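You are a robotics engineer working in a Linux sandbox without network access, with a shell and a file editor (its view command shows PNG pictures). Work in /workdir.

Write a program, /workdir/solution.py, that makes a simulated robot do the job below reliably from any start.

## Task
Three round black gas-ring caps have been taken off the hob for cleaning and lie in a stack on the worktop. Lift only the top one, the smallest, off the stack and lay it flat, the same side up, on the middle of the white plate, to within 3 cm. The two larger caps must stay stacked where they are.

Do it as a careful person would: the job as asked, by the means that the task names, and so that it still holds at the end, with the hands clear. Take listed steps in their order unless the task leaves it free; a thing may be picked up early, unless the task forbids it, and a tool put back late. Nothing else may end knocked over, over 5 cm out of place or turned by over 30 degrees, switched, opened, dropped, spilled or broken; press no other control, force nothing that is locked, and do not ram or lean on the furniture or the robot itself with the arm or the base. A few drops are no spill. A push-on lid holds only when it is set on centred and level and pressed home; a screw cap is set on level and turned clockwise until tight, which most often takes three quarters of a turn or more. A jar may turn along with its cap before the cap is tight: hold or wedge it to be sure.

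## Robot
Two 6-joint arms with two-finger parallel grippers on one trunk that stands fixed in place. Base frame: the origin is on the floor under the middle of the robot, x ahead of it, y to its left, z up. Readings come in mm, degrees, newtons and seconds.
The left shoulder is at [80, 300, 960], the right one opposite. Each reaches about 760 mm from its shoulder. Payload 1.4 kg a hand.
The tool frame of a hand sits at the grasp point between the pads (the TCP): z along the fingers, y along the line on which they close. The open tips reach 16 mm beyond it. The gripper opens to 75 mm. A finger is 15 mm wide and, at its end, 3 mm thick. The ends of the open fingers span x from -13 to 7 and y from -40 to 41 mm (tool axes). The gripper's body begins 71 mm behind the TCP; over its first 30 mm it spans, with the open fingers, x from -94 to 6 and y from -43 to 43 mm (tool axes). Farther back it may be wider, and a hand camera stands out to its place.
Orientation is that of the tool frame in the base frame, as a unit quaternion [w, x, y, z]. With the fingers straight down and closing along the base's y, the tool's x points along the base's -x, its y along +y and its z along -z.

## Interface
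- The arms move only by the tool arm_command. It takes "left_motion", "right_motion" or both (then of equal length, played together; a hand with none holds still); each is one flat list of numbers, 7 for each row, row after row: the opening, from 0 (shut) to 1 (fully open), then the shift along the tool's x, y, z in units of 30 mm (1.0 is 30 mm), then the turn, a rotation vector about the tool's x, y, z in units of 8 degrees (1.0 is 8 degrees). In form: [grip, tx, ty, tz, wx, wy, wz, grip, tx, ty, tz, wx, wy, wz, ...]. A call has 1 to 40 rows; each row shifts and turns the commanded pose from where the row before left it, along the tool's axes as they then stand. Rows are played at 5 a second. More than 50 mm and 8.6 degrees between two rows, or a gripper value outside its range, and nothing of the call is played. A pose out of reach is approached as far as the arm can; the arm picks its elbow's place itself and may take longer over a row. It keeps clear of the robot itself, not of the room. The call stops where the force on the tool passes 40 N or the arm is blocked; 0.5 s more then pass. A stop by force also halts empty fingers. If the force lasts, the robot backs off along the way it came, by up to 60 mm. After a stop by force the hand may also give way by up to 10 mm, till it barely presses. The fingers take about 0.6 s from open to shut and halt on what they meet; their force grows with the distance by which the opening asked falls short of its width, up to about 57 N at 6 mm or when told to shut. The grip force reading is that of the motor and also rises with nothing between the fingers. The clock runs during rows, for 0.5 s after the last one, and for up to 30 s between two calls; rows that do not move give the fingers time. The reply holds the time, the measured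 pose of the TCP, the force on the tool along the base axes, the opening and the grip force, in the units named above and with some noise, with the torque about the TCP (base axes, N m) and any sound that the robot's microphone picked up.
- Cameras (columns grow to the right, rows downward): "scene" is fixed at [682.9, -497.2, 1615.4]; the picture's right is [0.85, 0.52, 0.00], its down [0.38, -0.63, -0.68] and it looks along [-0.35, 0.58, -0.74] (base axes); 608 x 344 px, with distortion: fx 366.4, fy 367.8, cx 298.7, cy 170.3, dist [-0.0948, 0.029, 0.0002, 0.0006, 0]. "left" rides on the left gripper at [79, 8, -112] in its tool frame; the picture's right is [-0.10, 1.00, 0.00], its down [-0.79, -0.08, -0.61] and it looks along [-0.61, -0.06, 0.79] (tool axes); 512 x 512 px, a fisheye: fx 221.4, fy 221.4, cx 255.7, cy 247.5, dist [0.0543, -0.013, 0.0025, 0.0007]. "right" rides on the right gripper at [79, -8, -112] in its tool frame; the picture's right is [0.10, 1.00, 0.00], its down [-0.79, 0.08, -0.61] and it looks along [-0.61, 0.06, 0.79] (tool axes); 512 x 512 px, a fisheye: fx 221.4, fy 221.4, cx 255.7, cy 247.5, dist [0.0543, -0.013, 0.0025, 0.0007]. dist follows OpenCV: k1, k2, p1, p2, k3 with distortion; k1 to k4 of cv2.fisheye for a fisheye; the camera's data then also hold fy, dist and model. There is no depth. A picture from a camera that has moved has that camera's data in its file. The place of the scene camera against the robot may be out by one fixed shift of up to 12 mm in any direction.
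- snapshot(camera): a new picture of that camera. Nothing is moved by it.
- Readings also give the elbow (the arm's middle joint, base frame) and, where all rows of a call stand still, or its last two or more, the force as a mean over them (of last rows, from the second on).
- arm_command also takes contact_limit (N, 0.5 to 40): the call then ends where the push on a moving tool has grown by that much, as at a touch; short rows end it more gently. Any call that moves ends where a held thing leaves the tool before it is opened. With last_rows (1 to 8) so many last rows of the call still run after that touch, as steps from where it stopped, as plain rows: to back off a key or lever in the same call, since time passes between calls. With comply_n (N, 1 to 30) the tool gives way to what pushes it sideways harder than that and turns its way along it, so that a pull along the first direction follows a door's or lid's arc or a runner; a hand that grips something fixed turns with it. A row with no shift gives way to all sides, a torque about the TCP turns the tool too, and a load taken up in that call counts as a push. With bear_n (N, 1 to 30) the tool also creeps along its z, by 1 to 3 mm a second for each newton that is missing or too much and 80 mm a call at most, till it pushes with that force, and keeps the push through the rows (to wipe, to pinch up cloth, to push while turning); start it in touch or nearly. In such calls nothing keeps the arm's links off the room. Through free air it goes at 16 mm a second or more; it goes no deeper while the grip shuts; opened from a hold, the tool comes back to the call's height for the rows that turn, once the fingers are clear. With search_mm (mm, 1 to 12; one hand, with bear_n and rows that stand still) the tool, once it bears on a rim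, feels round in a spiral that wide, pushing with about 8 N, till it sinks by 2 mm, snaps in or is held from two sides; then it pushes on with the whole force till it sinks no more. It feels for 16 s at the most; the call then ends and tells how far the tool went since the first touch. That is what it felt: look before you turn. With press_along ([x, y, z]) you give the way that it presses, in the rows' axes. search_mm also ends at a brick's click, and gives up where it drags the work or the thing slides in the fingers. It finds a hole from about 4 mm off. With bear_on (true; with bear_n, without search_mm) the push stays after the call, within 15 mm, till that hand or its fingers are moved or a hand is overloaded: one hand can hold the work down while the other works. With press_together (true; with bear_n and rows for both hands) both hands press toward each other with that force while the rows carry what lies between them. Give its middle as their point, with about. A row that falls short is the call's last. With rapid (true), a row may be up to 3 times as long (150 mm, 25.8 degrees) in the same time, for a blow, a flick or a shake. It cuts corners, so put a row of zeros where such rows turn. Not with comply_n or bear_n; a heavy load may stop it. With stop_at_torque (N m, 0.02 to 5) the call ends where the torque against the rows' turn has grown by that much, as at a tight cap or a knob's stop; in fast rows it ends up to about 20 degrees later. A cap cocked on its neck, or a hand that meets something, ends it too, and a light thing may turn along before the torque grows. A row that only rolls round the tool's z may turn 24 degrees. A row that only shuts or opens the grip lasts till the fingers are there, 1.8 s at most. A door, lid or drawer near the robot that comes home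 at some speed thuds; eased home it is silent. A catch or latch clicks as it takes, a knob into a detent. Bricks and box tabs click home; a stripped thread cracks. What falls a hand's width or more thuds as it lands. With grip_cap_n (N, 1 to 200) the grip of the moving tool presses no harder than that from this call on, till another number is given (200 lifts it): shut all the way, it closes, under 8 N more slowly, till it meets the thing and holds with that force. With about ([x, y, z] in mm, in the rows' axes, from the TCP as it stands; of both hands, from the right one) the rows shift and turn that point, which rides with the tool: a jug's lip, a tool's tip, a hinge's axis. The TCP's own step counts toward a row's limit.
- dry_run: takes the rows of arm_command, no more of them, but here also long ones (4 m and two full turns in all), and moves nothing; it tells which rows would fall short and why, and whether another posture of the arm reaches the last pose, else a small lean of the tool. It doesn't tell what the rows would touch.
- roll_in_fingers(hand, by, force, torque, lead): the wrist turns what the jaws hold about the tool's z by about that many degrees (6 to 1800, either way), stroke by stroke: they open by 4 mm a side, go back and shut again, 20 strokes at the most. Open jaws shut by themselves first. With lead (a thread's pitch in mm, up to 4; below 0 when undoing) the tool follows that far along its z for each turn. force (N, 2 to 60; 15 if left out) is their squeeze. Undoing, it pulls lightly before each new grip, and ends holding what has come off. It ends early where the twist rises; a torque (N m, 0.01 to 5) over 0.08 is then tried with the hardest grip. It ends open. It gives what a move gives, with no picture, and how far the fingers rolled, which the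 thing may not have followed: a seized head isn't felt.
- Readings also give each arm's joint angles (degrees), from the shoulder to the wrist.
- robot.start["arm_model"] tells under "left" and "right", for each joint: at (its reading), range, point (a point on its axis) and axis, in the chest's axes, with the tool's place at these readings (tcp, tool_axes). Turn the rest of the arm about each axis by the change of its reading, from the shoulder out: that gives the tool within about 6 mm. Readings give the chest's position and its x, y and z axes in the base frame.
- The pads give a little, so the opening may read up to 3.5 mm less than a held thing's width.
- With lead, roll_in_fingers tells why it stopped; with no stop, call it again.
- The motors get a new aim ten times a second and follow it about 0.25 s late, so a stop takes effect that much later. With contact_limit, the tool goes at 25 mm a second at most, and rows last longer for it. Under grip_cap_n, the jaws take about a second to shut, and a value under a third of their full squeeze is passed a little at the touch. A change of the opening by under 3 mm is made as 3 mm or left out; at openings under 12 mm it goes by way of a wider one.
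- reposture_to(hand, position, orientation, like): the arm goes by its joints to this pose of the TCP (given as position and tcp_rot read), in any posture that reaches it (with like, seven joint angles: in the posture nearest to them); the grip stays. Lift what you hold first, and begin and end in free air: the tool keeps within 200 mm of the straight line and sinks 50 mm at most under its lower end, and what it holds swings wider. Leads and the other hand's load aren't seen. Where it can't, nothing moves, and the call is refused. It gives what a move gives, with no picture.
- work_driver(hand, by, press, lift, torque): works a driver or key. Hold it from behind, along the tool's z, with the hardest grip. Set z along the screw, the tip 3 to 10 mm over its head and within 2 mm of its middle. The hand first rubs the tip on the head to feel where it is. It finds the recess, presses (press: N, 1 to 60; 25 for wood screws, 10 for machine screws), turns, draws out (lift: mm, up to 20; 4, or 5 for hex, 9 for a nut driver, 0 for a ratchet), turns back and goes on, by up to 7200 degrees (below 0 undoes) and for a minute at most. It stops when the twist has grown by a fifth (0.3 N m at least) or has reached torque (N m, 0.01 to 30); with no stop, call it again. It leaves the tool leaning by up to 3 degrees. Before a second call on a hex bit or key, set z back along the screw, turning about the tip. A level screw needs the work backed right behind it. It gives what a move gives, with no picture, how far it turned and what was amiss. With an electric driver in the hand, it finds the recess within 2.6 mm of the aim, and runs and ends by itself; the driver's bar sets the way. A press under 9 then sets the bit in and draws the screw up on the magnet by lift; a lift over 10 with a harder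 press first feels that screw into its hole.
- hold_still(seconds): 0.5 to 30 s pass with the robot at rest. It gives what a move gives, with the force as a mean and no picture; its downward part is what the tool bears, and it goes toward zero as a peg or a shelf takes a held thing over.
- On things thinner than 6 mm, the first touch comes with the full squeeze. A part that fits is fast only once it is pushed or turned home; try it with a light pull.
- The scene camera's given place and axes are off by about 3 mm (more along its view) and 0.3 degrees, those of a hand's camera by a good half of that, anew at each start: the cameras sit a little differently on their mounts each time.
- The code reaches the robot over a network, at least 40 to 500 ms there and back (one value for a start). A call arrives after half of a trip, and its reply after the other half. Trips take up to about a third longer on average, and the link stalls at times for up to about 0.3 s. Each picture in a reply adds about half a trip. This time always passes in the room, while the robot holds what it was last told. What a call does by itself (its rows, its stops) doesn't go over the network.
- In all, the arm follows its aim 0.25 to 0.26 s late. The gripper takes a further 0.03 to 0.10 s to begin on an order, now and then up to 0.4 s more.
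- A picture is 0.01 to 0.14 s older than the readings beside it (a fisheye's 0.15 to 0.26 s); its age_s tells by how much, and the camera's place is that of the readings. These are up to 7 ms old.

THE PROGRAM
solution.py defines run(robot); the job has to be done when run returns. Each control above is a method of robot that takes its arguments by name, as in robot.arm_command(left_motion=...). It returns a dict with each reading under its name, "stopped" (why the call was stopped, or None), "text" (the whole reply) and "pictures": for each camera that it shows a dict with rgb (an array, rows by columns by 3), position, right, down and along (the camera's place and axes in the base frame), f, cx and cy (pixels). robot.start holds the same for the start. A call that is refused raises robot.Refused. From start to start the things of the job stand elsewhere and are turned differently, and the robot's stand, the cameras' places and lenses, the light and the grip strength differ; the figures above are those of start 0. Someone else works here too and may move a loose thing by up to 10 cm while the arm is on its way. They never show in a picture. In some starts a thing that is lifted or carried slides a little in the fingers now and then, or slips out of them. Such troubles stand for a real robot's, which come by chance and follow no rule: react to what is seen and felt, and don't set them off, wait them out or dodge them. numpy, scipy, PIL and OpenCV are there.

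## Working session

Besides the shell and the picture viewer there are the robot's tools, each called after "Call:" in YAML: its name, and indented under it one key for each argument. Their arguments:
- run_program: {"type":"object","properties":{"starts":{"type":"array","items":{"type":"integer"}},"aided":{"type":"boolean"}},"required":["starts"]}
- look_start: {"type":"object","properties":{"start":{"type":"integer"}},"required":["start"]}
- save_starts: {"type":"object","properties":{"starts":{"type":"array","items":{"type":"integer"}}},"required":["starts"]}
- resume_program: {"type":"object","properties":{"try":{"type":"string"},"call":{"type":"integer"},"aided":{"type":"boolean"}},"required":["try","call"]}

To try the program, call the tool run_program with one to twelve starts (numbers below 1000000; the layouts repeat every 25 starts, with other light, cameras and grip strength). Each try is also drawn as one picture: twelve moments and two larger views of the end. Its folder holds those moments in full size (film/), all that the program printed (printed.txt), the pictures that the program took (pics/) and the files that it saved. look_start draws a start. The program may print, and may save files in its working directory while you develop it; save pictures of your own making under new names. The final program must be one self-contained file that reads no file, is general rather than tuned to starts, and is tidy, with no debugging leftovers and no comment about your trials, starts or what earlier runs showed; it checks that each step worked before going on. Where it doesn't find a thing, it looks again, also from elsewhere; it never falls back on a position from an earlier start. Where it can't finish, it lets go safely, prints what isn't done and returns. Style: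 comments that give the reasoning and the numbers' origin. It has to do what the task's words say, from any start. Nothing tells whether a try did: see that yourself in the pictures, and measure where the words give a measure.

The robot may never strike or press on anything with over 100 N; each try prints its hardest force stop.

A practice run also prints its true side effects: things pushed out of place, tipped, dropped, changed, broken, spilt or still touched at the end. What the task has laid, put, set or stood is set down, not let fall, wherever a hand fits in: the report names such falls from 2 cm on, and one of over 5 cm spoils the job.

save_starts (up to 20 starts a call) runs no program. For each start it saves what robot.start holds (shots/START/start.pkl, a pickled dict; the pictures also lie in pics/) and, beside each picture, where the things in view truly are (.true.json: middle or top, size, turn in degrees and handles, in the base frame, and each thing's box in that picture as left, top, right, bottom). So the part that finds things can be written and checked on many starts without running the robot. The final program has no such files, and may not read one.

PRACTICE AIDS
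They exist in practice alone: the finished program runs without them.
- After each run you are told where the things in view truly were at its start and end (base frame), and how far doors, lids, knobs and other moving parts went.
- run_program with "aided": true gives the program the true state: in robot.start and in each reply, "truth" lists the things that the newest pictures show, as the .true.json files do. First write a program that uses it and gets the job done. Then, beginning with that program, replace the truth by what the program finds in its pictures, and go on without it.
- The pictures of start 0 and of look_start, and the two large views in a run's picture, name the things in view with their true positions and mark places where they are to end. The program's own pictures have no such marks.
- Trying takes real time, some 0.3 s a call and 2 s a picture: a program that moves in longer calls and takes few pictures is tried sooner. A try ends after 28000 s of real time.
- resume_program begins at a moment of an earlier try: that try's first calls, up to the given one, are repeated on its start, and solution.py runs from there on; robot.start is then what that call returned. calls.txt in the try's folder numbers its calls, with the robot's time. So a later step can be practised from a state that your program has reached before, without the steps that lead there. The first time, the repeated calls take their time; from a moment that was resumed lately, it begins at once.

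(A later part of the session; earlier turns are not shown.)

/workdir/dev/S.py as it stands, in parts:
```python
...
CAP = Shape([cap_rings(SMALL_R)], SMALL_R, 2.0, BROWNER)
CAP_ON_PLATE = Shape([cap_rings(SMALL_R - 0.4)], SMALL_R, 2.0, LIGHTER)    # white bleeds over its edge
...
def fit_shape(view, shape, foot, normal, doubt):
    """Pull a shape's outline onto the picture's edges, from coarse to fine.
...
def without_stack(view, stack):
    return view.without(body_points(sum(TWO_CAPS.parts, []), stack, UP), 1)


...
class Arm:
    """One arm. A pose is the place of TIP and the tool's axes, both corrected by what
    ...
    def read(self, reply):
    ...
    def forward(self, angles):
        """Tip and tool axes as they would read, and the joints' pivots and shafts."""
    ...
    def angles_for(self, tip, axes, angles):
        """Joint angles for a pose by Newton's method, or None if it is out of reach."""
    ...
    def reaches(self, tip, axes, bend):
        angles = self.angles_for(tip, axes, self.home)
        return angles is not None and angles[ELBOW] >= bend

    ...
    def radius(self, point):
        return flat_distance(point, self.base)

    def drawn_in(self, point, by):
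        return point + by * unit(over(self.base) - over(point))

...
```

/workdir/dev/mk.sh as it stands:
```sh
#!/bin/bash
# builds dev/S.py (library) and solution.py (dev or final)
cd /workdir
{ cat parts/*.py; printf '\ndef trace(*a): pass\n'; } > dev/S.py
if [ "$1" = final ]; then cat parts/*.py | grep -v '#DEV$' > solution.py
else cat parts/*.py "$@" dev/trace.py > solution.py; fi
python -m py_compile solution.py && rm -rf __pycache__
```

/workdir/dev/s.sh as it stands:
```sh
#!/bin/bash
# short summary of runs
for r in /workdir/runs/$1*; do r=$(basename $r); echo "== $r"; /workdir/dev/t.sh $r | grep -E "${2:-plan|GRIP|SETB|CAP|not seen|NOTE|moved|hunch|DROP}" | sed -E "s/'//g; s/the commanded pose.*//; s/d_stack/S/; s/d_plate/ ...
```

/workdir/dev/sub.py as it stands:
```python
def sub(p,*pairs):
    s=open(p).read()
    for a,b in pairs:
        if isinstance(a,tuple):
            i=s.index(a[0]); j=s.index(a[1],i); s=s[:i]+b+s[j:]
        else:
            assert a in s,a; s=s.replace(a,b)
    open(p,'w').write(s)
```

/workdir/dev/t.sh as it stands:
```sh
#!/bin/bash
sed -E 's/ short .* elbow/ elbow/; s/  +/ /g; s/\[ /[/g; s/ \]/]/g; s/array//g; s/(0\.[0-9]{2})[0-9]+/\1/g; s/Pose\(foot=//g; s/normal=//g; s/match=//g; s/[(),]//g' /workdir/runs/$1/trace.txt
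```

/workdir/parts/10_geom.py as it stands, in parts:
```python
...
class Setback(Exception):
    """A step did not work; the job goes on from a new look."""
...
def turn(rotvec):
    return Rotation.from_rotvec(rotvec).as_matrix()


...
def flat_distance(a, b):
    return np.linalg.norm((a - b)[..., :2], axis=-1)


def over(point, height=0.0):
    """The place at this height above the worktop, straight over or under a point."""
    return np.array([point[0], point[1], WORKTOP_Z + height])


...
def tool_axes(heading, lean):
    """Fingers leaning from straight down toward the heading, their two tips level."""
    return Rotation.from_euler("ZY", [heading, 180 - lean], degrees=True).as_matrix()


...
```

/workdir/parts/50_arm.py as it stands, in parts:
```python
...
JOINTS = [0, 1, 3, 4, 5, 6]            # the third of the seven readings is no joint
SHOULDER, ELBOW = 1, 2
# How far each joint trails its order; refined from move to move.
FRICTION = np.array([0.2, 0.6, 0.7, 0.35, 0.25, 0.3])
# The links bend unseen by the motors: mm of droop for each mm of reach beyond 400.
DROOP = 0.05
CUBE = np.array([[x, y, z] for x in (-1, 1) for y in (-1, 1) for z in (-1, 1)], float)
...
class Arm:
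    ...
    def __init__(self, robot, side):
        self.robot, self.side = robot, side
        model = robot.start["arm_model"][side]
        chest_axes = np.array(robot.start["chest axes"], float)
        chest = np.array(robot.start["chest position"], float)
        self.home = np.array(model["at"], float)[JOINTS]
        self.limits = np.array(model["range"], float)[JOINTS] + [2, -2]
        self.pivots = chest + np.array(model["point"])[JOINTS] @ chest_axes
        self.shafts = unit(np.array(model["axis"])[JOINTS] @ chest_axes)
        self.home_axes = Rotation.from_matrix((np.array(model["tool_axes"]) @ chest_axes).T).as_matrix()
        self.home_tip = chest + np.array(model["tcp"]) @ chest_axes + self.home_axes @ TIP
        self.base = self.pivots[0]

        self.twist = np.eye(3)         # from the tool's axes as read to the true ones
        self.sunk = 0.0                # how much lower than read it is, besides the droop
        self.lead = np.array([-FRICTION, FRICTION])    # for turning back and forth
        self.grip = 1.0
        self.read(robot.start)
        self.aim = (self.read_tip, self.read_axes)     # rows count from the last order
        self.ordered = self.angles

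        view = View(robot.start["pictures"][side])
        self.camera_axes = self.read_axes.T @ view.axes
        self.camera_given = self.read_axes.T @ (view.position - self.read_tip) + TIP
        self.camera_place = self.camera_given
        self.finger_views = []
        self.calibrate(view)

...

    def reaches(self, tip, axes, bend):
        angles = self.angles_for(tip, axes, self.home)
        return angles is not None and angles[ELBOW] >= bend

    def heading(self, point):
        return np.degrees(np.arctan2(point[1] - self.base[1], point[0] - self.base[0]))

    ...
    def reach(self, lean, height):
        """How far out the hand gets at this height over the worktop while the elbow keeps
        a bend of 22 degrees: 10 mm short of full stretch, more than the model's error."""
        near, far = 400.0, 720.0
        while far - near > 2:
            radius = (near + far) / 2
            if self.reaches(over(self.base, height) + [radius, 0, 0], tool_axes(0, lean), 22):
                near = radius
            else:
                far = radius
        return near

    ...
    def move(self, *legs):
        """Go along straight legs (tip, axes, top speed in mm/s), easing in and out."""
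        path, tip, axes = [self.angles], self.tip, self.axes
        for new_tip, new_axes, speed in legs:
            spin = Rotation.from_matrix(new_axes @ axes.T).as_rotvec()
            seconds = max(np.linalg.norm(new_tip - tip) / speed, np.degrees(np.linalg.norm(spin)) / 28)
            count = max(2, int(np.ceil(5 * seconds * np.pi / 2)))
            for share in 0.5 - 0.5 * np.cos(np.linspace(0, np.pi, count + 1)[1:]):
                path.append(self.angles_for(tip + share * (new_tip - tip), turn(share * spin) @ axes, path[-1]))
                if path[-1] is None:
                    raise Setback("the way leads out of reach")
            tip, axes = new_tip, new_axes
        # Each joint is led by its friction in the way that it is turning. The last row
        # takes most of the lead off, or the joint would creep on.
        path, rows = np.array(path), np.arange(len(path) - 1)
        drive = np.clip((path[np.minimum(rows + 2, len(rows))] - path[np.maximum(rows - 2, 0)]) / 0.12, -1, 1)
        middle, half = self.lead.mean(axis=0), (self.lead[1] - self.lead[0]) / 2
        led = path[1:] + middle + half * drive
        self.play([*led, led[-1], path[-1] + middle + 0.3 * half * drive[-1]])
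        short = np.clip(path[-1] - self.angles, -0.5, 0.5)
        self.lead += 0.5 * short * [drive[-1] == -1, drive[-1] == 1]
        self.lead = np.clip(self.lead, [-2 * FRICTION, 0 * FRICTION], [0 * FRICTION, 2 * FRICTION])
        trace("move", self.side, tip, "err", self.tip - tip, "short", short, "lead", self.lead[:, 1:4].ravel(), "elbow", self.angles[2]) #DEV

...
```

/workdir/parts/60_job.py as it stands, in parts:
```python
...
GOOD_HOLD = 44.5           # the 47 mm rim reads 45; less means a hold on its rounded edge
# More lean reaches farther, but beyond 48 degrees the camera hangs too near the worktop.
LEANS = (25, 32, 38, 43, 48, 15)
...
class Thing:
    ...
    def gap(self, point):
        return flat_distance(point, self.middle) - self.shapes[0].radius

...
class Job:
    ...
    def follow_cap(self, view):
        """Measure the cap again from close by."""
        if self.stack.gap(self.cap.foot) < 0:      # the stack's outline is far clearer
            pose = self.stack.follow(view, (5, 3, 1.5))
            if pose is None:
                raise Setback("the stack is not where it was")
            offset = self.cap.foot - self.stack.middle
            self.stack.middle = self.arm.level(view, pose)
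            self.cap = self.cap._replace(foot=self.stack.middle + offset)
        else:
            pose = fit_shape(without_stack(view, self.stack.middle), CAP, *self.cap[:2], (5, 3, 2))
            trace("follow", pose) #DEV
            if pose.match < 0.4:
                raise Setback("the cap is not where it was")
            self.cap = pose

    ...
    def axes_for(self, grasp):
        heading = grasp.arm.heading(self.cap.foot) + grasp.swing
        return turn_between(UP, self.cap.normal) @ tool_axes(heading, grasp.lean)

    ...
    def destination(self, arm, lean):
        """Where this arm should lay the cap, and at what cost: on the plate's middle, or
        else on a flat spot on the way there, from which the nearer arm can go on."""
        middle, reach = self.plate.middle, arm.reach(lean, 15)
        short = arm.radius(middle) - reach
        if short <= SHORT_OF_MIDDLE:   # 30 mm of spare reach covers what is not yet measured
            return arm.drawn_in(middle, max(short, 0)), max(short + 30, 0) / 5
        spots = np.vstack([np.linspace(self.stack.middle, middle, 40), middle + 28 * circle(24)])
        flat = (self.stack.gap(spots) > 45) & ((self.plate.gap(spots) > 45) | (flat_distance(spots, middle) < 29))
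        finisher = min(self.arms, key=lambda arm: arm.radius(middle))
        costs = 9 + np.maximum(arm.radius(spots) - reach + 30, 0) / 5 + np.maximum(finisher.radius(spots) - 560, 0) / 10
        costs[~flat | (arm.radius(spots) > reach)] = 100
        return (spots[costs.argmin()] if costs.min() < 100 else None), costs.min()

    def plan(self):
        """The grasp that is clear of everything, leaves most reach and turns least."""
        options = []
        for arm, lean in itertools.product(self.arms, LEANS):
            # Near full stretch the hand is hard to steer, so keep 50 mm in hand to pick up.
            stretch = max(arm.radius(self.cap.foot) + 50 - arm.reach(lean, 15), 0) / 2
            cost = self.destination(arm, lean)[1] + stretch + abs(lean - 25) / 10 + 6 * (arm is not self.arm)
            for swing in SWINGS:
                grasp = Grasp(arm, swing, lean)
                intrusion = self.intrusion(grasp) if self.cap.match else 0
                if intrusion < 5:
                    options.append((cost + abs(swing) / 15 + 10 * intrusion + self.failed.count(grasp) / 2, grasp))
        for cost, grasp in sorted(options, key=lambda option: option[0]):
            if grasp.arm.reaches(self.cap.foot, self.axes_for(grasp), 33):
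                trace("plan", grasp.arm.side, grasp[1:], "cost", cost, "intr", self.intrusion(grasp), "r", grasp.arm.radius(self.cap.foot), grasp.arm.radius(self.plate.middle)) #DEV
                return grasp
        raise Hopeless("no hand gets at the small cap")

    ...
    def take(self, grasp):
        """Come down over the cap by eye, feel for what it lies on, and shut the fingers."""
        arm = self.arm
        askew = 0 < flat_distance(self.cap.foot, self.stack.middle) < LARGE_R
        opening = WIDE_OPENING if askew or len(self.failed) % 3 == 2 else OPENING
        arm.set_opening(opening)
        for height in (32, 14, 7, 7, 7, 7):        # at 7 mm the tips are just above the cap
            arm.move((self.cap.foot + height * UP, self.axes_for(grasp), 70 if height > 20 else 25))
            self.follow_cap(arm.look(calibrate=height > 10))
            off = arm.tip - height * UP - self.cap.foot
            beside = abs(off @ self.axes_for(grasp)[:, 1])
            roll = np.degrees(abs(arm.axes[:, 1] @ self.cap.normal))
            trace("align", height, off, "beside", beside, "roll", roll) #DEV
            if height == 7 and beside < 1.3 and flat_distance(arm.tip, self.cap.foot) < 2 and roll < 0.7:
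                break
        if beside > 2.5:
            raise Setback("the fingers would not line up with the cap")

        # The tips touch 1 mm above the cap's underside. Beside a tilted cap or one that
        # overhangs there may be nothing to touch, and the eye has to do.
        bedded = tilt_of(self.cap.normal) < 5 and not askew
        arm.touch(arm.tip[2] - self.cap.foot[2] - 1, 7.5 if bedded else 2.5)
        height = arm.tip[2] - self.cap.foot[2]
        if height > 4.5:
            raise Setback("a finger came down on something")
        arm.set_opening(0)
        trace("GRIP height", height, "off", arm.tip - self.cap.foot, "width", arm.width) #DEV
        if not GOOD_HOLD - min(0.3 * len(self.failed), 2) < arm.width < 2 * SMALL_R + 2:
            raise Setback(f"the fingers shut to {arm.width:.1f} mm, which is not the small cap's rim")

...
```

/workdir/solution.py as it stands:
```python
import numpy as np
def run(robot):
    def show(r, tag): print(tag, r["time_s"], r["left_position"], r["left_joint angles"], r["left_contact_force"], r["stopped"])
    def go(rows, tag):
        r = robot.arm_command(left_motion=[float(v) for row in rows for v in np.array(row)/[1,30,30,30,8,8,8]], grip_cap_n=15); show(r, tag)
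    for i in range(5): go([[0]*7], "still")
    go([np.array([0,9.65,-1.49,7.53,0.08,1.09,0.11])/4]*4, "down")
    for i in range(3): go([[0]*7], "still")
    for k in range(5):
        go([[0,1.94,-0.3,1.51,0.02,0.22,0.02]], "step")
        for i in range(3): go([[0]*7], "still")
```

```bash
cd /workdir && for r in 008_start4 009_start3 009_start23 010_start0 010_start19 010_start5 006_start3; do echo == $r; dev/t.sh $r | grep -E "touch|elbow" | grep -B1 touch | cut -c1-100; done 2>&1 | head -120; cat > dev/radii.py <<'E'
import json,pickle,glob,sys,numpy as np
sys.path.insert(0,'dev'); import S
class R: pass
for s in range(25):
    r=R(); r.start=pickle.load(open(f'shots/{s}/start.pkl','rb'))
    T={}
    for f in glob.glob(f'shots/{s}/pics/*.true.json'):
        j=json.load(open(f)); j=j if isinstance(j,list) else j.get('things',j)
        for t in j: T[t['name']]=t
    arms=[S.Arm(r,k) for k in ('left','right')]
    c=np.array(T['small burner cap']['centre']) if 'small burner cap' in T else np.full(3,np.nan); p=np.array(T['side plate']['centre'])
    print(s,'stack',[round(float(a.radius(c)),0) for a in arms],'plate',[round(float(a.radius(p))) for a in arms], c[:2],p[:2])
a=arms[0]
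print(a.limits)
for lean in (25,32,38,43,48,52,56):
    out=[]
    for bend in (22,26,30,35,40):
        near,far=400,760
        while far-near>0.5:
            m=(near+far)/2
            if a.reaches(S.over(a.base,15)+[m,0,0],S.tool_axes(0,lean),bend): near=m
            else: far=m
        out.append(round(near))
    print(lean,out)
E
python dev/radii.py
```

```text
== 008_start4
[24] move right [473.65 -53.43 918.] err [-1.07 0.89 -0.05] elbow 73.53
[27] touch 6.25 8.75 z 912.81 911.20
[28] touch 6.25 11.25 z 911.20 911.19
--
[32] move right [470.16 -391.87 916.2] err [-1.67 -0.42 -2.12] elbow 95.01
[35] touch 5.99 8.49 z 906.47 905.97
== 009_start3
[18] move left [522.43 245.76 918.] err [0.09 -0.54 0.66] elbow 111.22
[21] touch 6.62 9.12 z 911.81 911.61
--
[25] move left [586.02 -92.56 916.2] err [-0.33 -0.4 -5.44] elbow 43.50
[28] touch 3.56 6.06 z 902.87 902.12
--
[41] move right [591.09 -82.59 907.99] err [-0.66 -0.43 -1.58] elbow 69.93
[44] touch 4.09 6.59 z 904.60 902.30
[45] touch 4.09 9.09 z 902.30 902.29
[47] move right [590.68 -84. 916.2] err [-2.6 -0.43 -6.31] elbow 69.49
[50] touch 5.21 7.71 z 908.68 907.18
[51] touch 5.21 10.21 z 907.18 904.79
[52] touch 5.21 12.71 z 904.79 904.63
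== 009_start23
[76] move left [567.77 171.65 918.] err [0.2 -0.85 -1.49] elbow 55.74
[79] touch 4.35 6.85 z 912.57 911.95
== 010_start0
[12] move left [473.69 255.17 918.] err [-1.13 -0.35 -0.49] elbow 108.46
[15] touch 5.29 7.79 z 912.87 912.16
--
[30] move left [461.55 190.15 903.56] err [0.48 0.58 1.18] elbow 96.65
[33] touch 7.75 10.25 z 897.46 897.44
--
[37] move left [477.73 -50. 916.2] err [-1.14 1.28 -7.21] elbow 66.75
[39] touch 1.79 4.29 z 908.05 907.57
== 010_start19
[20] move right [474.68 -23.24 918.] err [-1.13 0.82 -0.96] elbow 63.56
[23] touch 5.45 7.95 z 910.80 910.39
--
[27] move right [527.12 -207.41 916.2] err [-1.79 -1.05 -4.31] elbow 75.24
[29] touch 4.69 7.19 z 908.02 905.52
[30] touch 4.69 9.69 z 905.52 905.33
== 010_start5
[12] move left [523.12 156.74 918.] err [-0.7 0.81 0.5] elbow 98.79
[15] touch 6.32 8.82 z 913.77 911.33
[16] touch 6.32 11.32 z 911.33 911.22
--
[20] move left [545.41 -26.14 910.] err [-1.24 0.9 -2.48] elbow 62.96
[22] touch 6.52 9.02 z 897.74 897.93
--
[39] move right [542.71 -14.49 903.32] err [1.28 1.46 0.72] elbow 72.24
[42] touch 6.66 9.16 z 897.02 896.32
--
[46] move right [576.7 -201.63 916.2] err [-1.53 -0. -4.9] elbow 84.60
[48] touch 4.10 6.60 z 907.66 907.26
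== 006_start3
0 stack [412.0, 689.0] plate [544, 479] [470. 254.] [472. -56.]
1 stack [591.0, 446.0] plate [834, 437] [ 470. -125.] [ 480. -420.]
2 stack [484.0, 542.0] plate [648, 461] [474.  50.] [ 503. -173.]
3 stack [463.0, 716.0] plate [653, 572] [520. 248.] [589. -83.]
4 stack [544.0, 477.0] plate [799, 418] [470. -57.] [ 469. -387.]
5 stack [481.0, 649.0] plate [719, 523] [520. 158.] [ 574. -203.]
6 stack [461.0, 734.0] plate [643, 555] [520. 272.] [573. -87.]
7 stack [532.0, 568.0] plate [656, 457] [520.  34.] [ 502. -184.]
8 stack [525.0, 698.0] plate [613, 596] [570. 177.] [585. -17.]
9 stack [562.0, 463.0] plate [795, 411] [470. -84.] [ 462. -386.]
10 stack [515.0, 589.0] plate [626, 481] [520.  68.] [ 511. -134.]
11 stack [510.0, 775.0] plate [598, 546] [570. 283.] [545. -50.]
12 stack [506.0, 602.0] plate [585, 500] [520.  88.] [508. -77.]
13 stack [464.0, 707.0] plate [603, 569] [520. 237.] [562. -33.]
14 stack [543.0, 477.0] plate [770, 403] [470. -56.] [ 459. -358.]
15 stack [544.0, 554.0] plate [661, 475] [520.   9.] [ 519. -176.]
16 stack [487.0, 636.0] plate [647, 529] [520. 139.] [ 556. -116.]
17 stack [421.0, 649.0] plate [530, 470] [470. 203.] [458. -50.]
18 stack [538.0, 640.0] plate [684, 462] [559. 100.] [ 514. -212.]
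19 stack [524.0, 493.0] plate [686, 472] [470. -26.] [ 523. -206.]
20 stack [475.0, 666.0] plate [634, 532] [520. 182.] [552. -99.]
21 stack [513.0, 592.0] plate [629, 491] [520.  73.] [ 520. -129.]
22 stack [413.0, 685.0] plate [569, 479] [470. 249.] [485. -78.]
23 stack [525.0, 696.0] plate [661, 640] [570. 173.] [637. -23.]
24 stack [470.0, 682.0] plate [585, 582] [520. 204.] [561.  -3.]
[[-146.  171.]
 [ -86.  116.]
 [   4.  173.]
 [ -86.   86.]
 [   4.  176.]
 [-116.  116.]]
25 [550, 549, 546, 542, 537]
32 [584, 582, 580, 576, 571]
38 [613, 612, 609, 605, 600]
43 [637, 636, 633, 629, 625]
48 [661, 659, 657, 653, 648]
52 [678, 677, 675, 671, 666]
56 [696, 694, 691, 688, 683]
```

```bash
cd /workdir && dev/mk.sh && python - <<'E'
import pickle, numpy as np, sys
sys.path.insert(0,'dev'); import S
np.set_printoptions(suppress=True, precision=2, linewidth=200)
L=pickle.load(open('runs/010_start23/log.pkl','rb'))
class R: pass
r=R(); r.start=L[0]['r']
a=S.Arm(r,'left')
print(a.pivots, a.shafts, a.home_tip)
for i in range(3,31):
    if L[i]['name']!='arm_command': continue
    a.read(L[i]['r']); g=np.array(L[i]['r']['left_joint angles'])[S.JOINTS]
    print(i,g,a.angles-g, a.forward(g)[0]-a.read_tip)
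print(a.angles_for(a.drawn_in(a.tip,2)+10*S.UP,a.axes,a.angles))
E
```

```text
[[  60.1  300.   919.1]
 [  80.1  300.1  960. ]
 [ 198.3  301.  1196.1]
 [ 440.8  302.8 1126.6]
 [ 480.8  303.1 1052.9]
 [ 441.5  302.6 1017.3]] [[ 0.    0.   -1.  ]
 [-0.01  1.    0.  ]
 [-0.01  1.    0.  ]
 [-0.01  1.    0.  ]
 [ 1.    0.01  0.01]
 [-0.01  0.01  1.  ]] [392.51 301.58 869.96]
3 [-0.6 22.3 77.3 79.9 89.6 -0.3] [ 0.05  0.03  0.02 -0.    0.05  0.1 ] [0.08 0.22 0.25]
4 [ 12.1   4.7 103.7  24.   90.3  -0.1] [-0.04  0.04  0.02  0.01 -0.05  0.  ] [ 0.06 -0.17  0.46]
7 [ 12.1   4.7 103.7  23.7  90.3  -0.1] [ 0.02  0.04 -0.02  0.09  0.02  0.02] [0.27 0.1  0.45]
8 [16.2 22.4 92.  15.8 93.5 -1.8] [-0.02 -0.07  0.07 -0.03 -0.08  0.03] [ 0.21  0.09 -0.16]
10 [15.6 23.  96.4 10.9 93.3 -1.7] [-0.04 -0.07  0.06 -0.01 -0.02  0.02] [ 0.17 -0.32 -0.15]
12 [15.5 23.6 97.3  9.6 93.9 -1.9] [ 0.03  0.02  0.05 -0.02  0.02  0.06] [0.23 0.2  0.48]
14 [15.4 23.6 97.3  9.7 93.4 -1.4] [ 0.03 -0.07  0.11 -0.06  0.06  0.05] [0.32 0.07 0.01]
16 [15.3 23.8 97.2  9.8 93.1 -1.4] [-0.02 -0.09 -0.02  0.02 -0.01 -0.03] [-0.12 -0.1  -0.86]
17 [15.4 24.  97.2  9.7 93.1 -1.4] [-0.04  0.02 -0.08  0.08  0.02  0.04] [-0.17 -0.36 -0.13]
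18 [15.3 24.2 97.1  9.5 93.1 -1.4] [-0.02 -0.12  0.15 -0.01 -0.02 -0.02] [ 0.55 -0.24 -0.06]
19 [15.3 24.3 97.   9.5 93.2 -1.4] [ 0.02 -0.02 -0.06  0.12  0.01 -0.05] [ 0.12  0.12 -0.33]
20 [30.9 62.8 23.6 44.2 92.9 -2. ] [-0.02 -0.05  0.22 -0.12  0.08 -0.05] [-0.2  -0.51  0.65]
22 [31.3 66.2 23.4 40.5 95.9 -4. ] [ 0.03 -0.33  0.63 -0.38  0.08  0.07] [ 0.09  0.11 -0.37]
23 [31.3 66.9 22.6 40.  96.  -4. ] [ 0.01  0.    0.05  0.09 -0.08  0.02] [0.56 0.15 0.68]
24 [31.3 67.2 22.4 40.2 96.  -4. ] [ 0.01  0.51 -1.08  0.66 -0.12  0.09] [0.27 0.44 0.06]
25 [31.4 66.6 23.1 38.6 96.  -3.9] [-0.04  0.15 -0.23  0.24 -0.09 -0.  ] [ 0.16 -0.37  0.71]
26 [31.3 67.4 22.1 39.7 96.  -3.9] [-0.04 -0.66  1.27 -0.72 -0.06 -0.01] [-0.05 -0.37 -0.46]
27 [31.3 67.7 21.8 39.9 96.  -3.9] [ 0.   -0.26  0.43 -0.19 -0.   -0.05] [ 0.16 -0.13 -0.48]
28 [31.3 68.4 20.4 40.3 96.  -3.9] [ 0.02 -0.14  0.31 -0.17 -0.01  0.04] [0.17 0.25 0.14]
29 [31.3 68.7 19.8 39.4 96.  -3.9] [-0.   -0.16  0.26 -0.19 -0.1  -0.05] [-0.03  0.3  -0.54]
30 [31.3 69.3 20.  38.9 96.  -3.9] [-0.    0.07 -0.26  0.18 -0.05 -0.01] [ 0.09  0.09 -0.56]
None
```

```bash
cd /workdir && python - <<'E'
import sys; sys.path.insert(0,'dev')
from sub import sub
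sub('parts/50_arm.py',
("SHOULDER, ELBOW = 1, 2\n", """SHOULDER, ELBOW = 1, 2
# The elbow reads 14 degrees when straight, and the arm jerks about near that. These
# readings keep it 4 mm short of full stretch at all times, and 10 mm in what is planned.
LEAST_BEND, PLANNED_BEND = 28, 36
"""),
("""        self.pivots = chest""", """        self.limits[ELBOW, 0] = LEAST_BEND
        self.pivots = chest"""),
(("    def reaches(", "    def heading"), '''    def angles_near(self, tip, axes, angles):
        """Joint angles for a pose, drawn in a little if the arm is too short for it."""
        for by in np.arange(0, 30, 1.5):
            found = self.angles_for(self.drawn_in(tip, by), axes, angles)
            if found is not None:
                return found
        raise Setback("the way leads out of reach")

    def reaches(self, tip, axes):
        angles = self.angles_for(tip, axes, self.home)
        return angles is not None and angles[ELBOW] >= PLANNED_BEND

'''),
(('        """How far out the hand gets', '        near, far'), '        """How far out the hand gets at this height over the worktop."""\n'),
("tool_axes(0, lean), 22)", "tool_axes(0, lean))"),
(("                path.append(self.angles_for(", "            tip, axes = new_tip"), "                path.append(self.angles_near(tip + share * (new_tip - tip), turn(share * spin) @ axes, path[-1]))\n"),
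)
sub('parts/60_job.py',
("self.axes_for(grasp), 33)", "self.axes_for(grasp))"),
(("# More lean reaches", "SWINGS"), """# More lean reaches farther, but brings the hand's camera down: it hangs 16 mm above
# the fingertips at 48 degrees, and only 6 mm at 52.
LEANS = {25: 0.0, 32: 0.7, 15: 1.0, 38: 1.3, 43: 1.8, 48: 2.3, 52: 6.0}    # with their costs
"""),
("abs(lean - 25) / 10", "LEANS[lean]"),
("return arm.drawn_in(middle, max(short, 0)), max(short + 30, 0) / 5", "return arm.drawn_in(middle, max(short, 0)), (max(short + 30, 0) + max(short, 0)) / 5"),
("""            pose = fit_shape(without_stack(view, self.stack.middle), CAP, *self.cap[:2], (5, 3, 2))
""","""            shape = CAP_ON_PLATE if self.plate.gap(self.cap.foot) < 0 else CAP
            pose = fit_shape(without_stack(view, self.stack.middle), shape, *self.cap[:2], (5, 3, 2))
"""),
("        if beside > 2.5:\n", "        if beside > 2.5 or flat_distance(arm.tip, self.cap.foot) > 5:\n"),
)
E
dev/mk.sh
```

```text
(no output)
```

Call:
run_program:
  starts: [23,3,16,18]
  aided: true

```text
start 23: the program ran to its end; ended at 50 s after 26 calls; force stops 0; side effects: none; picture: runs/012_start23/film.png
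truly, at the start (base frame, mm): small burner cap middle [570.0, 173.0, 914.0], turned -90.0 degrees; side plate middle [637.0, -23.0, 910.0], turned 44.0 degrees; oven mode dial middle [437.0, 205.0, 806.0], turned to 0.0 degrees (shut 0.0, open 270.0); oven temperature dial middle [437.0, -135.0, 806.0], turned to 0.0 degrees (shut 0.0, open 260.0); large burner cap middle [570.0, 173.0, 903.0], turned -90.0 degrees; medium burner cap middle [570.0, 173.0, 908.0], turned -90.0 degrees; top kitchen unit drawer middle [697.0, -542.0, 778.0], slid to 0.0 (shut 0.0, open 475.0); whisk middle [745.0, 540.0, 927.0], turned 86.0 degrees; front left knob middle [777.0, 155.0, 916.0], turned to 0.0 degrees (shut 0.0, open 160.0); front right knob middle [777.0, -85.0, 916.0], turned to 0.0 degrees (shut 0.0, open 160.0); back left knob middle [777.0, 75.0, 916.0], turned to 0.0 degrees (shut 0.0, open 160.0)
truly, at the end (base frame, mm): small burner cap middle [623.0, -25.0, 909.0], turned -106.0 degrees; side plate middle [637.0, -23.0, 910.0], turned 44.0 degrees; oven temperature dial middle [437.0, -135.0, 806.0], turned to 0.0 degrees (shut 0.0, open 260.0); medium burner cap middle [570.0, 173.0, 908.0], turned -90.0 degrees; large burner cap middle [570.0, 173.0, 903.0], turned -90.0 degrees; oven mode dial middle [437.0, 205.0, 806.0], turned to 0.0 degrees (shut 0.0, open 270.0); top kitchen unit drawer middle [697.0, -542.0, 778.0], slid to 0.0 (shut 0.0, open 475.0); front right knob middle [777.0, -85.0, 916.0], turned to 0.0 degrees (shut 0.0, open 160.0); whisk middle [745.0, 540.0, 927.0], turned 86.0 degrees
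truly, parts that move: oven mode dial turns from 0 (shut) to 270 (open) degrees: 0 at the start, 0 to 0 on the way, 0 at the end; oven temperature dial turns from 0 (shut) to 260 (open) degrees: 0 at the start, 0 to 0 on the way, 0 at the end; top kitchen unit drawer slides from 0 (shut) to 475 (open) mm: 0 at the start, 0 to 0 on the way, 0 at the end; front left knob turns from 0 (shut) to 160 (open) degrees: 0 at the start, 0 to 0 on the way, 0 at the end; front right knob turns from 0 (shut) to 160 (open) degrees: 0 at the start, 0 to 0 on the way, 0 at the end; back left knob turns from 0 (shut) to 160 (open) degrees: 0 at the start, 0 to 0 on the way, 0 at the end; back right knob turns from 0 (shut) to 160 (open) degrees: 0 at the start, 0 to 0 on the way, 0 at the end; oven door turns from 0 (shut) to 88 (open) degrees: -0 at the start, -0 to -0 on the way, -0 at the end
The small cap lies flat on the plate, 16 mm from its middle.

start 3: the program ran to its end; ended at 48 s after 24 calls; force stops 0; side effects: small burner cap was let fall 3 cm into its place; picture: runs/012_start3/film.png
truly, at the start (base frame, mm): small burner cap middle [520.0, 248.0, 914.0], turned -90.0 degrees; side plate middle [589.0, -83.0, 910.0], turned 2.0 degrees; oven mode dial middle [387.0, 255.0, 806.0], turned to 0.0 degrees (shut 0.0, open 270.0); large burner cap middle [520.0, 248.0, 903.0], turned -90.0 degrees; medium burner cap middle [520.0, 248.0, 908.0], turned -90.0 degrees; oven temperature dial middle [387.0, -85.0, 806.0], turned to 0.0 degrees (shut 0.0, open 260.0); top kitchen unit drawer middle [647.0, -492.0, 778.0], slid to 0.0 (shut 0.0, open 475.0); front left knob middle [727.0, 205.0, 916.0], turned to 0.0 degrees (shut 0.0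, open 160.0); oven door middle [416.0, 85.0, 520.0], turned to -0.0 degrees (shut 0.0, open 88.0)
truly, at the end (base frame, mm): small burner cap middle [587.0, -39.0, 909.0], turned -126.0 degrees; side plate middle [589.0, -83.0, 910.0], turned 2.0 degrees; medium burner cap middle [520.0, 248.0, 908.0], turned -90.0 degrees; large burner cap middle [520.0, 248.0, 903.0], turned -90.0 degrees; oven temperature dial middle [387.0, -85.0, 806.0], turned to 0.0 degrees (shut 0.0, open 260.0); oven mode dial middle [387.0, 255.0, 806.0], turned to 0.0 degrees (shut 0.0, open 270.0); front left knob middle [727.0, 205.0, 916.0], turned to 0.0 degrees (shut 0.0, open 160.0); top kitchen unit drawer middle [647.0, -492.0, 778.0], slid to 0.0 (shut 0.0, open 475.0); back left knob middle [727.0, 125.0, 916.0], turned to 0.0 degrees (shut 0.0, open 160.0); whisk middle [695.0, 590.0, 927.0], turned 86.0 degrees
truly, parts that move: oven mode dial turns from 0 (shut) to 270 (open) degrees: 0 at the start, 0 to 0 on the way, 0 at the end; oven temperature dial turns from 0 (shut) to 260 (open) degrees: 0 at the start, 0 to 0 on the way, 0 at the end; top kitchen unit drawer slides from 0 (shut) to 475 (open) mm: 0 at the start, 0 to 0 on the way, 0 at the end; front left knob turns from 0 (shut) to 160 (open) degrees: 0 at the start, 0 to 0 on the way, 0 at the end; oven door turns from 0 (shut) to 88 (open) degrees: -0 at the start, -0 to -0 on the way, -0 at the end; back left knob turns from 0 (shut) to 160 (open) degrees: 0 at the start, 0 to 0 on the way, 0 at the end; back right knob turns from 0 (shut) to 160 (open) degrees: 0 at the start, 0 to 0 on the way, 0 at the end; front right knob turns from 0 (shut) to 160 (open) degrees: 0 at the start, 0 to 0 on the way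, 0 at the end
Looking again: stopped in row 20 (left hand): the held thing left the tool; the commanded pose is now the measured one
Not done: the small cap has not been laid on the middle of the plate (no hand gets at the small cap).

start 16: the program ran to its end; ended at 41 s after 25 calls; force stops 0; side effects: none; picture: runs/012_start16/film.png
truly, at the start (base frame, mm): small burner cap middle [520.0, 139.0, 914.0], turned -90.0 degrees; side plate middle [556.0, -116.0, 910.0], turned -152.0 degrees; oven temperature dial middle [387.0, -185.0, 806.0], turned to 0.0 degrees (shut 0.0, open 260.0); oven mode dial middle [387.0, 155.0, 806.0], turned to 0.0 degrees (shut 0.0, open 270.0); large burner cap middle [520.0, 139.0, 903.0], turned -90.0 degrees; medium burner cap middle [520.0, 139.0, 908.0], turned -90.0 degrees; whisk middle [695.0, 490.0, 927.0], turned 86.0 degrees
truly, at the end (base frame, mm): small burner cap middle [545.0, -116.0, 909.0], turned -112.0 degrees; side plate middle [556.0, -116.0, 910.0], turned -152.0 degrees; oven temperature dial middle [387.0, -185.0, 806.0], turned to 0.0 degrees (shut 0.0, open 260.0); medium burner cap middle [520.0, 139.0, 908.0], turned -90.0 degrees; large burner cap middle [520.0, 139.0, 903.0], turned -90.0 degrees; oven mode dial middle [387.0, 155.0, 806.0], turned to 0.0 degrees (shut 0.0, open 270.0); whisk middle [695.0, 490.0, 927.0], turned 86.0 degrees; front left knob middle [727.0, 105.0, 916.0], turned to 0.0 degrees (shut 0.0, open 160.0)
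truly, parts that move: oven temperature dial turns from 0 (shut) to 260 (open) degrees: 0 at the start, 0 to 0 on the way, 0 at the end; oven mode dial turns from 0 (shut) to 270 (open) degrees: 0 at the start, 0 to 0 on the way, 0 at the end; front left knob turns from 0 (shut) to 160 (open) degrees: 0 at the start, 0 to 0 on the way, 0 at the end; back left knob turns from 0 (shut) to 160 (open) degrees: 0 at the start, 0 to 0 on the way, 0 at the end; back right knob turns from 0 (shut) to 160 (open) degrees: 0 at the start, 0 to 0 on the way, 0 at the end; front right knob turns from 0 (shut) to 160 (open) degrees: 0 at the start, 0 to 0 on the way, 0 at the end; oven door turns from 0 (shut) to 88 (open) degrees: -0 at the start, -0 to -0 on the way, -0 at the end
The small cap lies flat on the plate, 12 mm from its middle.

start 18: the program ran to its end; ended at 93 s after 54 calls; force stops 0; side effects: none; picture: runs/012_start18/film.png
truly, at the start (base frame, mm): small burner cap middle [559.0, 100.0, 914.0], turned -90.0 degrees; side plate middle [514.0, -212.0, 910.0], turned 114.0 degrees; oven mode dial middle [387.0, 205.0, 806.0], turned to 0.0 degrees (shut 0.0, open 270.0); oven temperature dial middle [387.0, -135.0, 806.0], turned to 0.0 degrees (shut 0.0, open 260.0); large burner cap middle [559.0, 100.0, 903.0], turned -90.0 degrees; medium burner cap middle [559.0, 100.0, 908.0], turned -90.0 degrees; top kitchen unit drawer middle [647.0, -542.0, 778.0], slid to 0.0 (shut 0.0, open 475.0); whisk middle [695.0, 540.0, 927.0], turned 86.0 degrees; front left knob middle [727.0, 155.0, 916.0], turned to 0.0 degrees (shut 0.0, open 160.0)
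truly, at the end (base frame, mm): small burner cap middle [510.0, -213.0, 909.0], turned -122.0 degrees; side plate middle [514.0, -212.0, 910.0], turned 114.0 degrees; medium burner cap middle [559.0, 100.0, 908.0], turned -90.0 degrees; large burner cap middle [559.0, 100.0, 903.0], turned -90.0 degrees; oven temperature dial middle [387.0, -135.0, 806.0], turned to 0.0 degrees (shut 0.0, open 260.0); front left knob middle [727.0, 155.0, 916.0], turned to 0.0 degrees (shut 0.0, open 160.0); whisk middle [695.0, 540.0, 927.0], turned 86.0 degrees; front right knob middle [727.0, -85.0, 916.0], turned to 0.0 degrees (shut 0.0, open 160.0); back left knob middle [727.0, 75.0, 916.0], turned to 0.0 degrees (shut 0.0, open 160.0)
truly, parts that move: oven mode dial turns from 0 (shut) to 270 (open) degrees: 0 at the start, 0 to 0 on the way, 0 at the end; oven temperature dial turns from 0 (shut) to 260 (open) degrees: 0 at the start, 0 to 0 on the way, 0 at the end; top kitchen unit drawer slides from 0 (shut) to 475 (open) mm: 0 at the start, 0 to 0 on the way, 0 at the end; front left knob turns from 0 (shut) to 160 (open) degrees: 0 at the start, 0 to 0 on the way, 0 at the end; back left knob turns from 0 (shut) to 160 (open) degrees: 0 at the start, 0 to 0 on the way, 0 at the end; back right knob turns from 0 (shut) to 160 (open) degrees: 0 at the start, 0 to 0 on the way, 0 at the end; front right knob turns from 0 (shut) to 160 (open) degrees: 0 at the start, 0 to 0 on the way, 0 at the end; oven door turns from 0 (shut) to 88 (open) degrees: -0 at the start, -0 to -0 on the way, -0 at the end
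The small cap lies flat on the plate, 6 mm from its middle.
```

```bash
cd /workdir && dev/s.sh 012 "plan|GRIP|SETB|CAP|not seen|touch|carry"; dev/t.sh 012_start3 | tail -8
```

```text
== 012_start16
[2] plan left 0 48 cost 13.9 intr 0.00 r 499 649
[5] CAP S [0. 0. 11.] P [-31.9  251 11.] tilt 0.0 m 0.84 TRUE [0. 0. 11.2] [-36. 255 11.2] 0
[6] plan left 0 52 cost 10.6 intr 0.00 r 495 649
[15] touch 6.03 8.53 z 911 911
[16] GRIP height 0.82 off [-0.29 0.23 0.83] width 45.6
[18] carry tip [558 -112 928] spot [559 -114 900] w 45.6
[21] touch 0.00 2.50 z 905 904
[24] CAP S [24.8 -253 6.2] P [-12.2 0.26 6.2] tilt 0.0 m 0.95 TRUE [25. -255 6.25] [-11. 0. 6.25] 0
== 012_start18
[2] plan right 0 52 cost 13.9 intr 0.00 r 622 455
[5] CAP S [0. 0. 11.] P [51.1 326 11.] tilt 0.0 m 0.89 TRUE [0. 0. 11.2] [45. 312 11.2] 0
[6] plan left 0 38 cost 16.4 intr 0.00 r 534 684
[10] CAP S [0. 0. 11.] P [54.7 310 11.] tilt 0.0 m 0.89 TRUE [0. 0. 11.2] [45. 312 11.2] 0
[11] plan left 0 38 cost 10.3 intr 0.00 r 543 684
[20] touch 4.54 7.04 z 911 911
[21] GRIP height 0.66 off [0.04 0.03 0.25] width 45.3
[23] carry tip [543 -17.2 925] spot [543 -17.7 900] w 45.3
[26] touch 0.00 2.50 z 900 900
[29] CAP S [-23.3 -111 0.] P [33.8 198 0.] tilt 0.0 m 0.85 TRUE [-21. -111 0.25] [24. 201 0.25] 0
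[30] plan right 0 38 cost 7.30 intr 0.00 r 558 455
[33] CAP S [-20.3 -114 0.] P [29.9 215 0.] tilt 0.0 m 0.91 TRUE [-21. -111 0.25] [24. 201 0.25] 0
[34] plan right 0 43 cost 1.80 intr 0.00 r 563 455
[43] touch 6.78 9.28 z 898 898
[44] GRIP height 0.85 off [-0.76 -1.24 0.75] width 45.4
[46] carry tip [504 -216 927] spot [508 -217 900] w 45.3
[49] touch 6.29 8.79 z 906 904
[50] touch 6.29 11.2 z 904 904
[53] CAP S [-48.7 -323 6.2] P [-5.52 -0.82 6.2] tilt 0.0 m 0.97 TRUE [-49. -313 6.25] [-4. -1. 6.25] 0
== 012_start23
[2] plan left 0 52 cost 17.0 intr 0.00 r 500 664
[5] CAP S [0. 0. 11.] P [-61.2 195 11.] tilt 0.0 m 0.93 TRUE [0. 0. 11.2] [-67. 196 11.2] 0
[6] plan left 0 52 cost 9.57 intr 0.00 r 531 664
[15] touch 3.83 6.33 z 911 911
[16] GRIP height 0.89 off [0.61 0.08 0.67] width 45.1
[18] carry tip [636 -30.5 932] spot [635 -31.2 900] w 45.1
[21] touch 0.00 2.50 z 905 903
[22] touch 0.00 5.00 z 903 904
[25] CAP S [47.6 -202 6.2] P [-15.8 0.02 6.2] tilt 0.0 m 0.93 TRUE [53. -198 6.25] [-14. -2. 6.25] 0
== 012_start3
[2] plan left 0 52 cost 16.5 intr 0.00 r 465 661
[5] CAP S [0. 0. 11.] P [-71.6 333 11.] tilt 0.0 m 0.90 TRUE [0. 0. 11.2] [-69. 331 11.2] 0
[6] plan left 0 52 cost 9.54 intr 0.00 r 467 661
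[15] touch 6.34 8.84 z 911 911
[16] GRIP height 0.44 off [1.12 -1.36 0.55] width 45.3
[17] SETBACK stopped in row 20 left hand: the held thing left the tool; 
[21] CAP S [61.8 -292 6.2] P [-3.41 44.1 6.2] tilt 0.0 m 0.97 TRUE [67. -287 6.25] [-2. 44. 6.25] 0
[21] plan left -40 52 cost 10.7 intr 0.00 r 629 657
[23] CAP S [64.6 -281 -1.44] P [2.76 42.7 -1.44] tilt 8.6 m 0.84 TRUE [67. -287 6.25] [-2. 44. 6.25] 0
[20] move left [553.35 -48.18 986.2] err [0.47 -0.29 -6.6] elbow 63.61
[21] level left tilt [-0.46 0.81] foot [588.38 -91.09 898.15] m 0.77 sunk 2.75 r 604.50 tip-foot [-34.56 42.62 81.45]
[21] CAP 'd_stack' [61.88 -292.69 6.2] 'd_plate' [-3.41 44.18 6.2] 'tilt 0.0 m 0.97' TRUE [67. -287. 6.25] [-2. 44. 6.25] 0
[21] plan left -40 52 cost 10.72 intr 0.00 r 629.36 657.47
[22] move left [543.25 -19.36 986.2] err [-0.4 0.64 4.16] elbow 53.82
[23] level left tilt [-0.26 2.42] foot [585.03 -78.32 904.51] m 0.51 sunk 7.26 r 578.67 tip-foot [-42.18 59.61 85.86]
[23] CAP 'd_stack' [64.69 -281.35 -1.44] 'd_plate' [2.76 42.75 -1.44] 'tilt 8.6 m 0.84' TRUE [67. -287. 6.25] [-2. 44. 6.25] 0
[24] move left [389.8 299.9 1070.] err [-0.79 1.34 2.53] elbow 104.96
```

```bash
cd /workdir && dev/t.sh 012_start23 | tail -14;  dev/t.sh 012_start16 | tail -11; cat dev/full.py; python dev/full.py 012_start3:21,23 012_start23:18,25
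```

```text
[13] level left tilt [0.25 0.16] foot [573.92 171.37 900.18] m 0.87 sunk 1.99 r 530.34 tip-foot [0.6 -0.33 15.83]
[13] align 7 [0.6 -0.33 -2.17] beside 0.17 roll 0.17
[15] touch 3.83 6.33 z 911.59 911.89
[16] GRIP height 0.89 off [0.61 0.08 0.67] width 45.10
[17] move left [635.7 -31.24 937.] err [0.47 0.67 2.51] elbow 39.11
[18] level left tilt [-0.13 4.83] foot [628.76 -30.27 906.9] m 0.63 sunk 8.88 r 664.18 tip-foot [7.41 -0.3 32.61]
[18] carry tip [636.17 -30.57 932.61] spot [635.7 -31.24 900.] w 45.10
[19] move left [628.76 -30.27 916.2] err [-1.99 0.01 -9.96] elbow 56.69
[21] touch 0.00 2.50 z 905.44 903.93
[22] touch 0.00 5.00 z 903.93 904.03
[24] move left [583.85 -5.12 986.2] err [0.92 -1.54 -0.42] elbow 64.05
[25] level left tilt [-1.1 -4.67] foot [637.4 -31.44 892.52] m 0.90 sunk 1.40 r 607.72 tip-foot [-52.63 24.77 93.26]
[25] CAP 'd_stack' [47.61 -202.79 6.2] 'd_plate' [-15.87 0.02 6.2] 'tilt 0.0 m 0.93' TRUE [53. -198. 6.25] [-14. -2. 6.25] 0
[26] move left [390.1 300. 1070.] err [-1.23 0.84 3.49] elbow 103.93
[15] touch 6.03 8.53 z 911.94 911.82
[16] GRIP height 0.82 off [-0.29 0.23 0.83] width 45.60
[17] move left [559.92 -114.02 937.] err [-1.03 1.92 -4.97] elbow 38.35
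[18] level left tilt [-0.08 3.86] foot [558.1 -114.25 903.4] m 0.62 sunk -10.27 r 647.22 tip-foot [0.78 2.15 28.63]
[18] carry tip [558.89 -112.1 928.63] spot [559.92 -114.02 900.] w 45.60
[19] move left [558.1 -114.25 916.2] err [-2.92 0.73 -11.42] elbow 53.03
[21] touch 0.00 2.50 z 905.16 904.66
[23] move left [516.46 -81.53 986.2] err [1.83 -0.87 -0.85] elbow 60.15
[24] level left tilt [-1.21 -2.7] foot [564.09 -113.48 894.3] m 0.81 sunk -15.98 r 597.02 tip-foot [-45.79 31.09 91.05]
[24] CAP 'd_stack' [24.82 -253.68 6.2] 'd_plate' [-12.24 0.26 6.2] 'tilt 0.0 m 0.95' TRUE [25. -255. 6.25] [-11. 0. 6.25] 0
[25] move left [389.9 300.1 1070.] err [-0.97 -0.31 3.98] elbow 102.56
import pickle,cv2,numpy as np,sys
# usage: full.py run:idx,idx ...   (whole pictures, 3 per row)
ims=[]
for a in sys.argv[1:]:
    r,ii=a.split(':');L=pickle.load(open(f'runs/{r}/log.pkl','rb'))
    for i in map(int,ii.split(',')):
        im=list(L[i]['r']['pictures'].values())[0]['rgb'][...,::-1]
        if im.shape[1]==512: im=im[::-1,::-1].copy()
        else: im=np.pad(cv2.resize(im,(512,int(512*im.shape[0]/im.shape[1]))),((0,512),(0,0),(0,0)))[:512].copy()
        cv2.putText(im,f'{r}:{i}',(3,14),0,.5,(0,255,255),1);ims.append(im)
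while len(ims)%3 and len(ims)>3: ims.append(ims[0]*0)
cv2.imwrite('dev/v.png',np.vstack([np.hstack(ims[i:i+3]) for i in range(0,len(ims),3)]))
```

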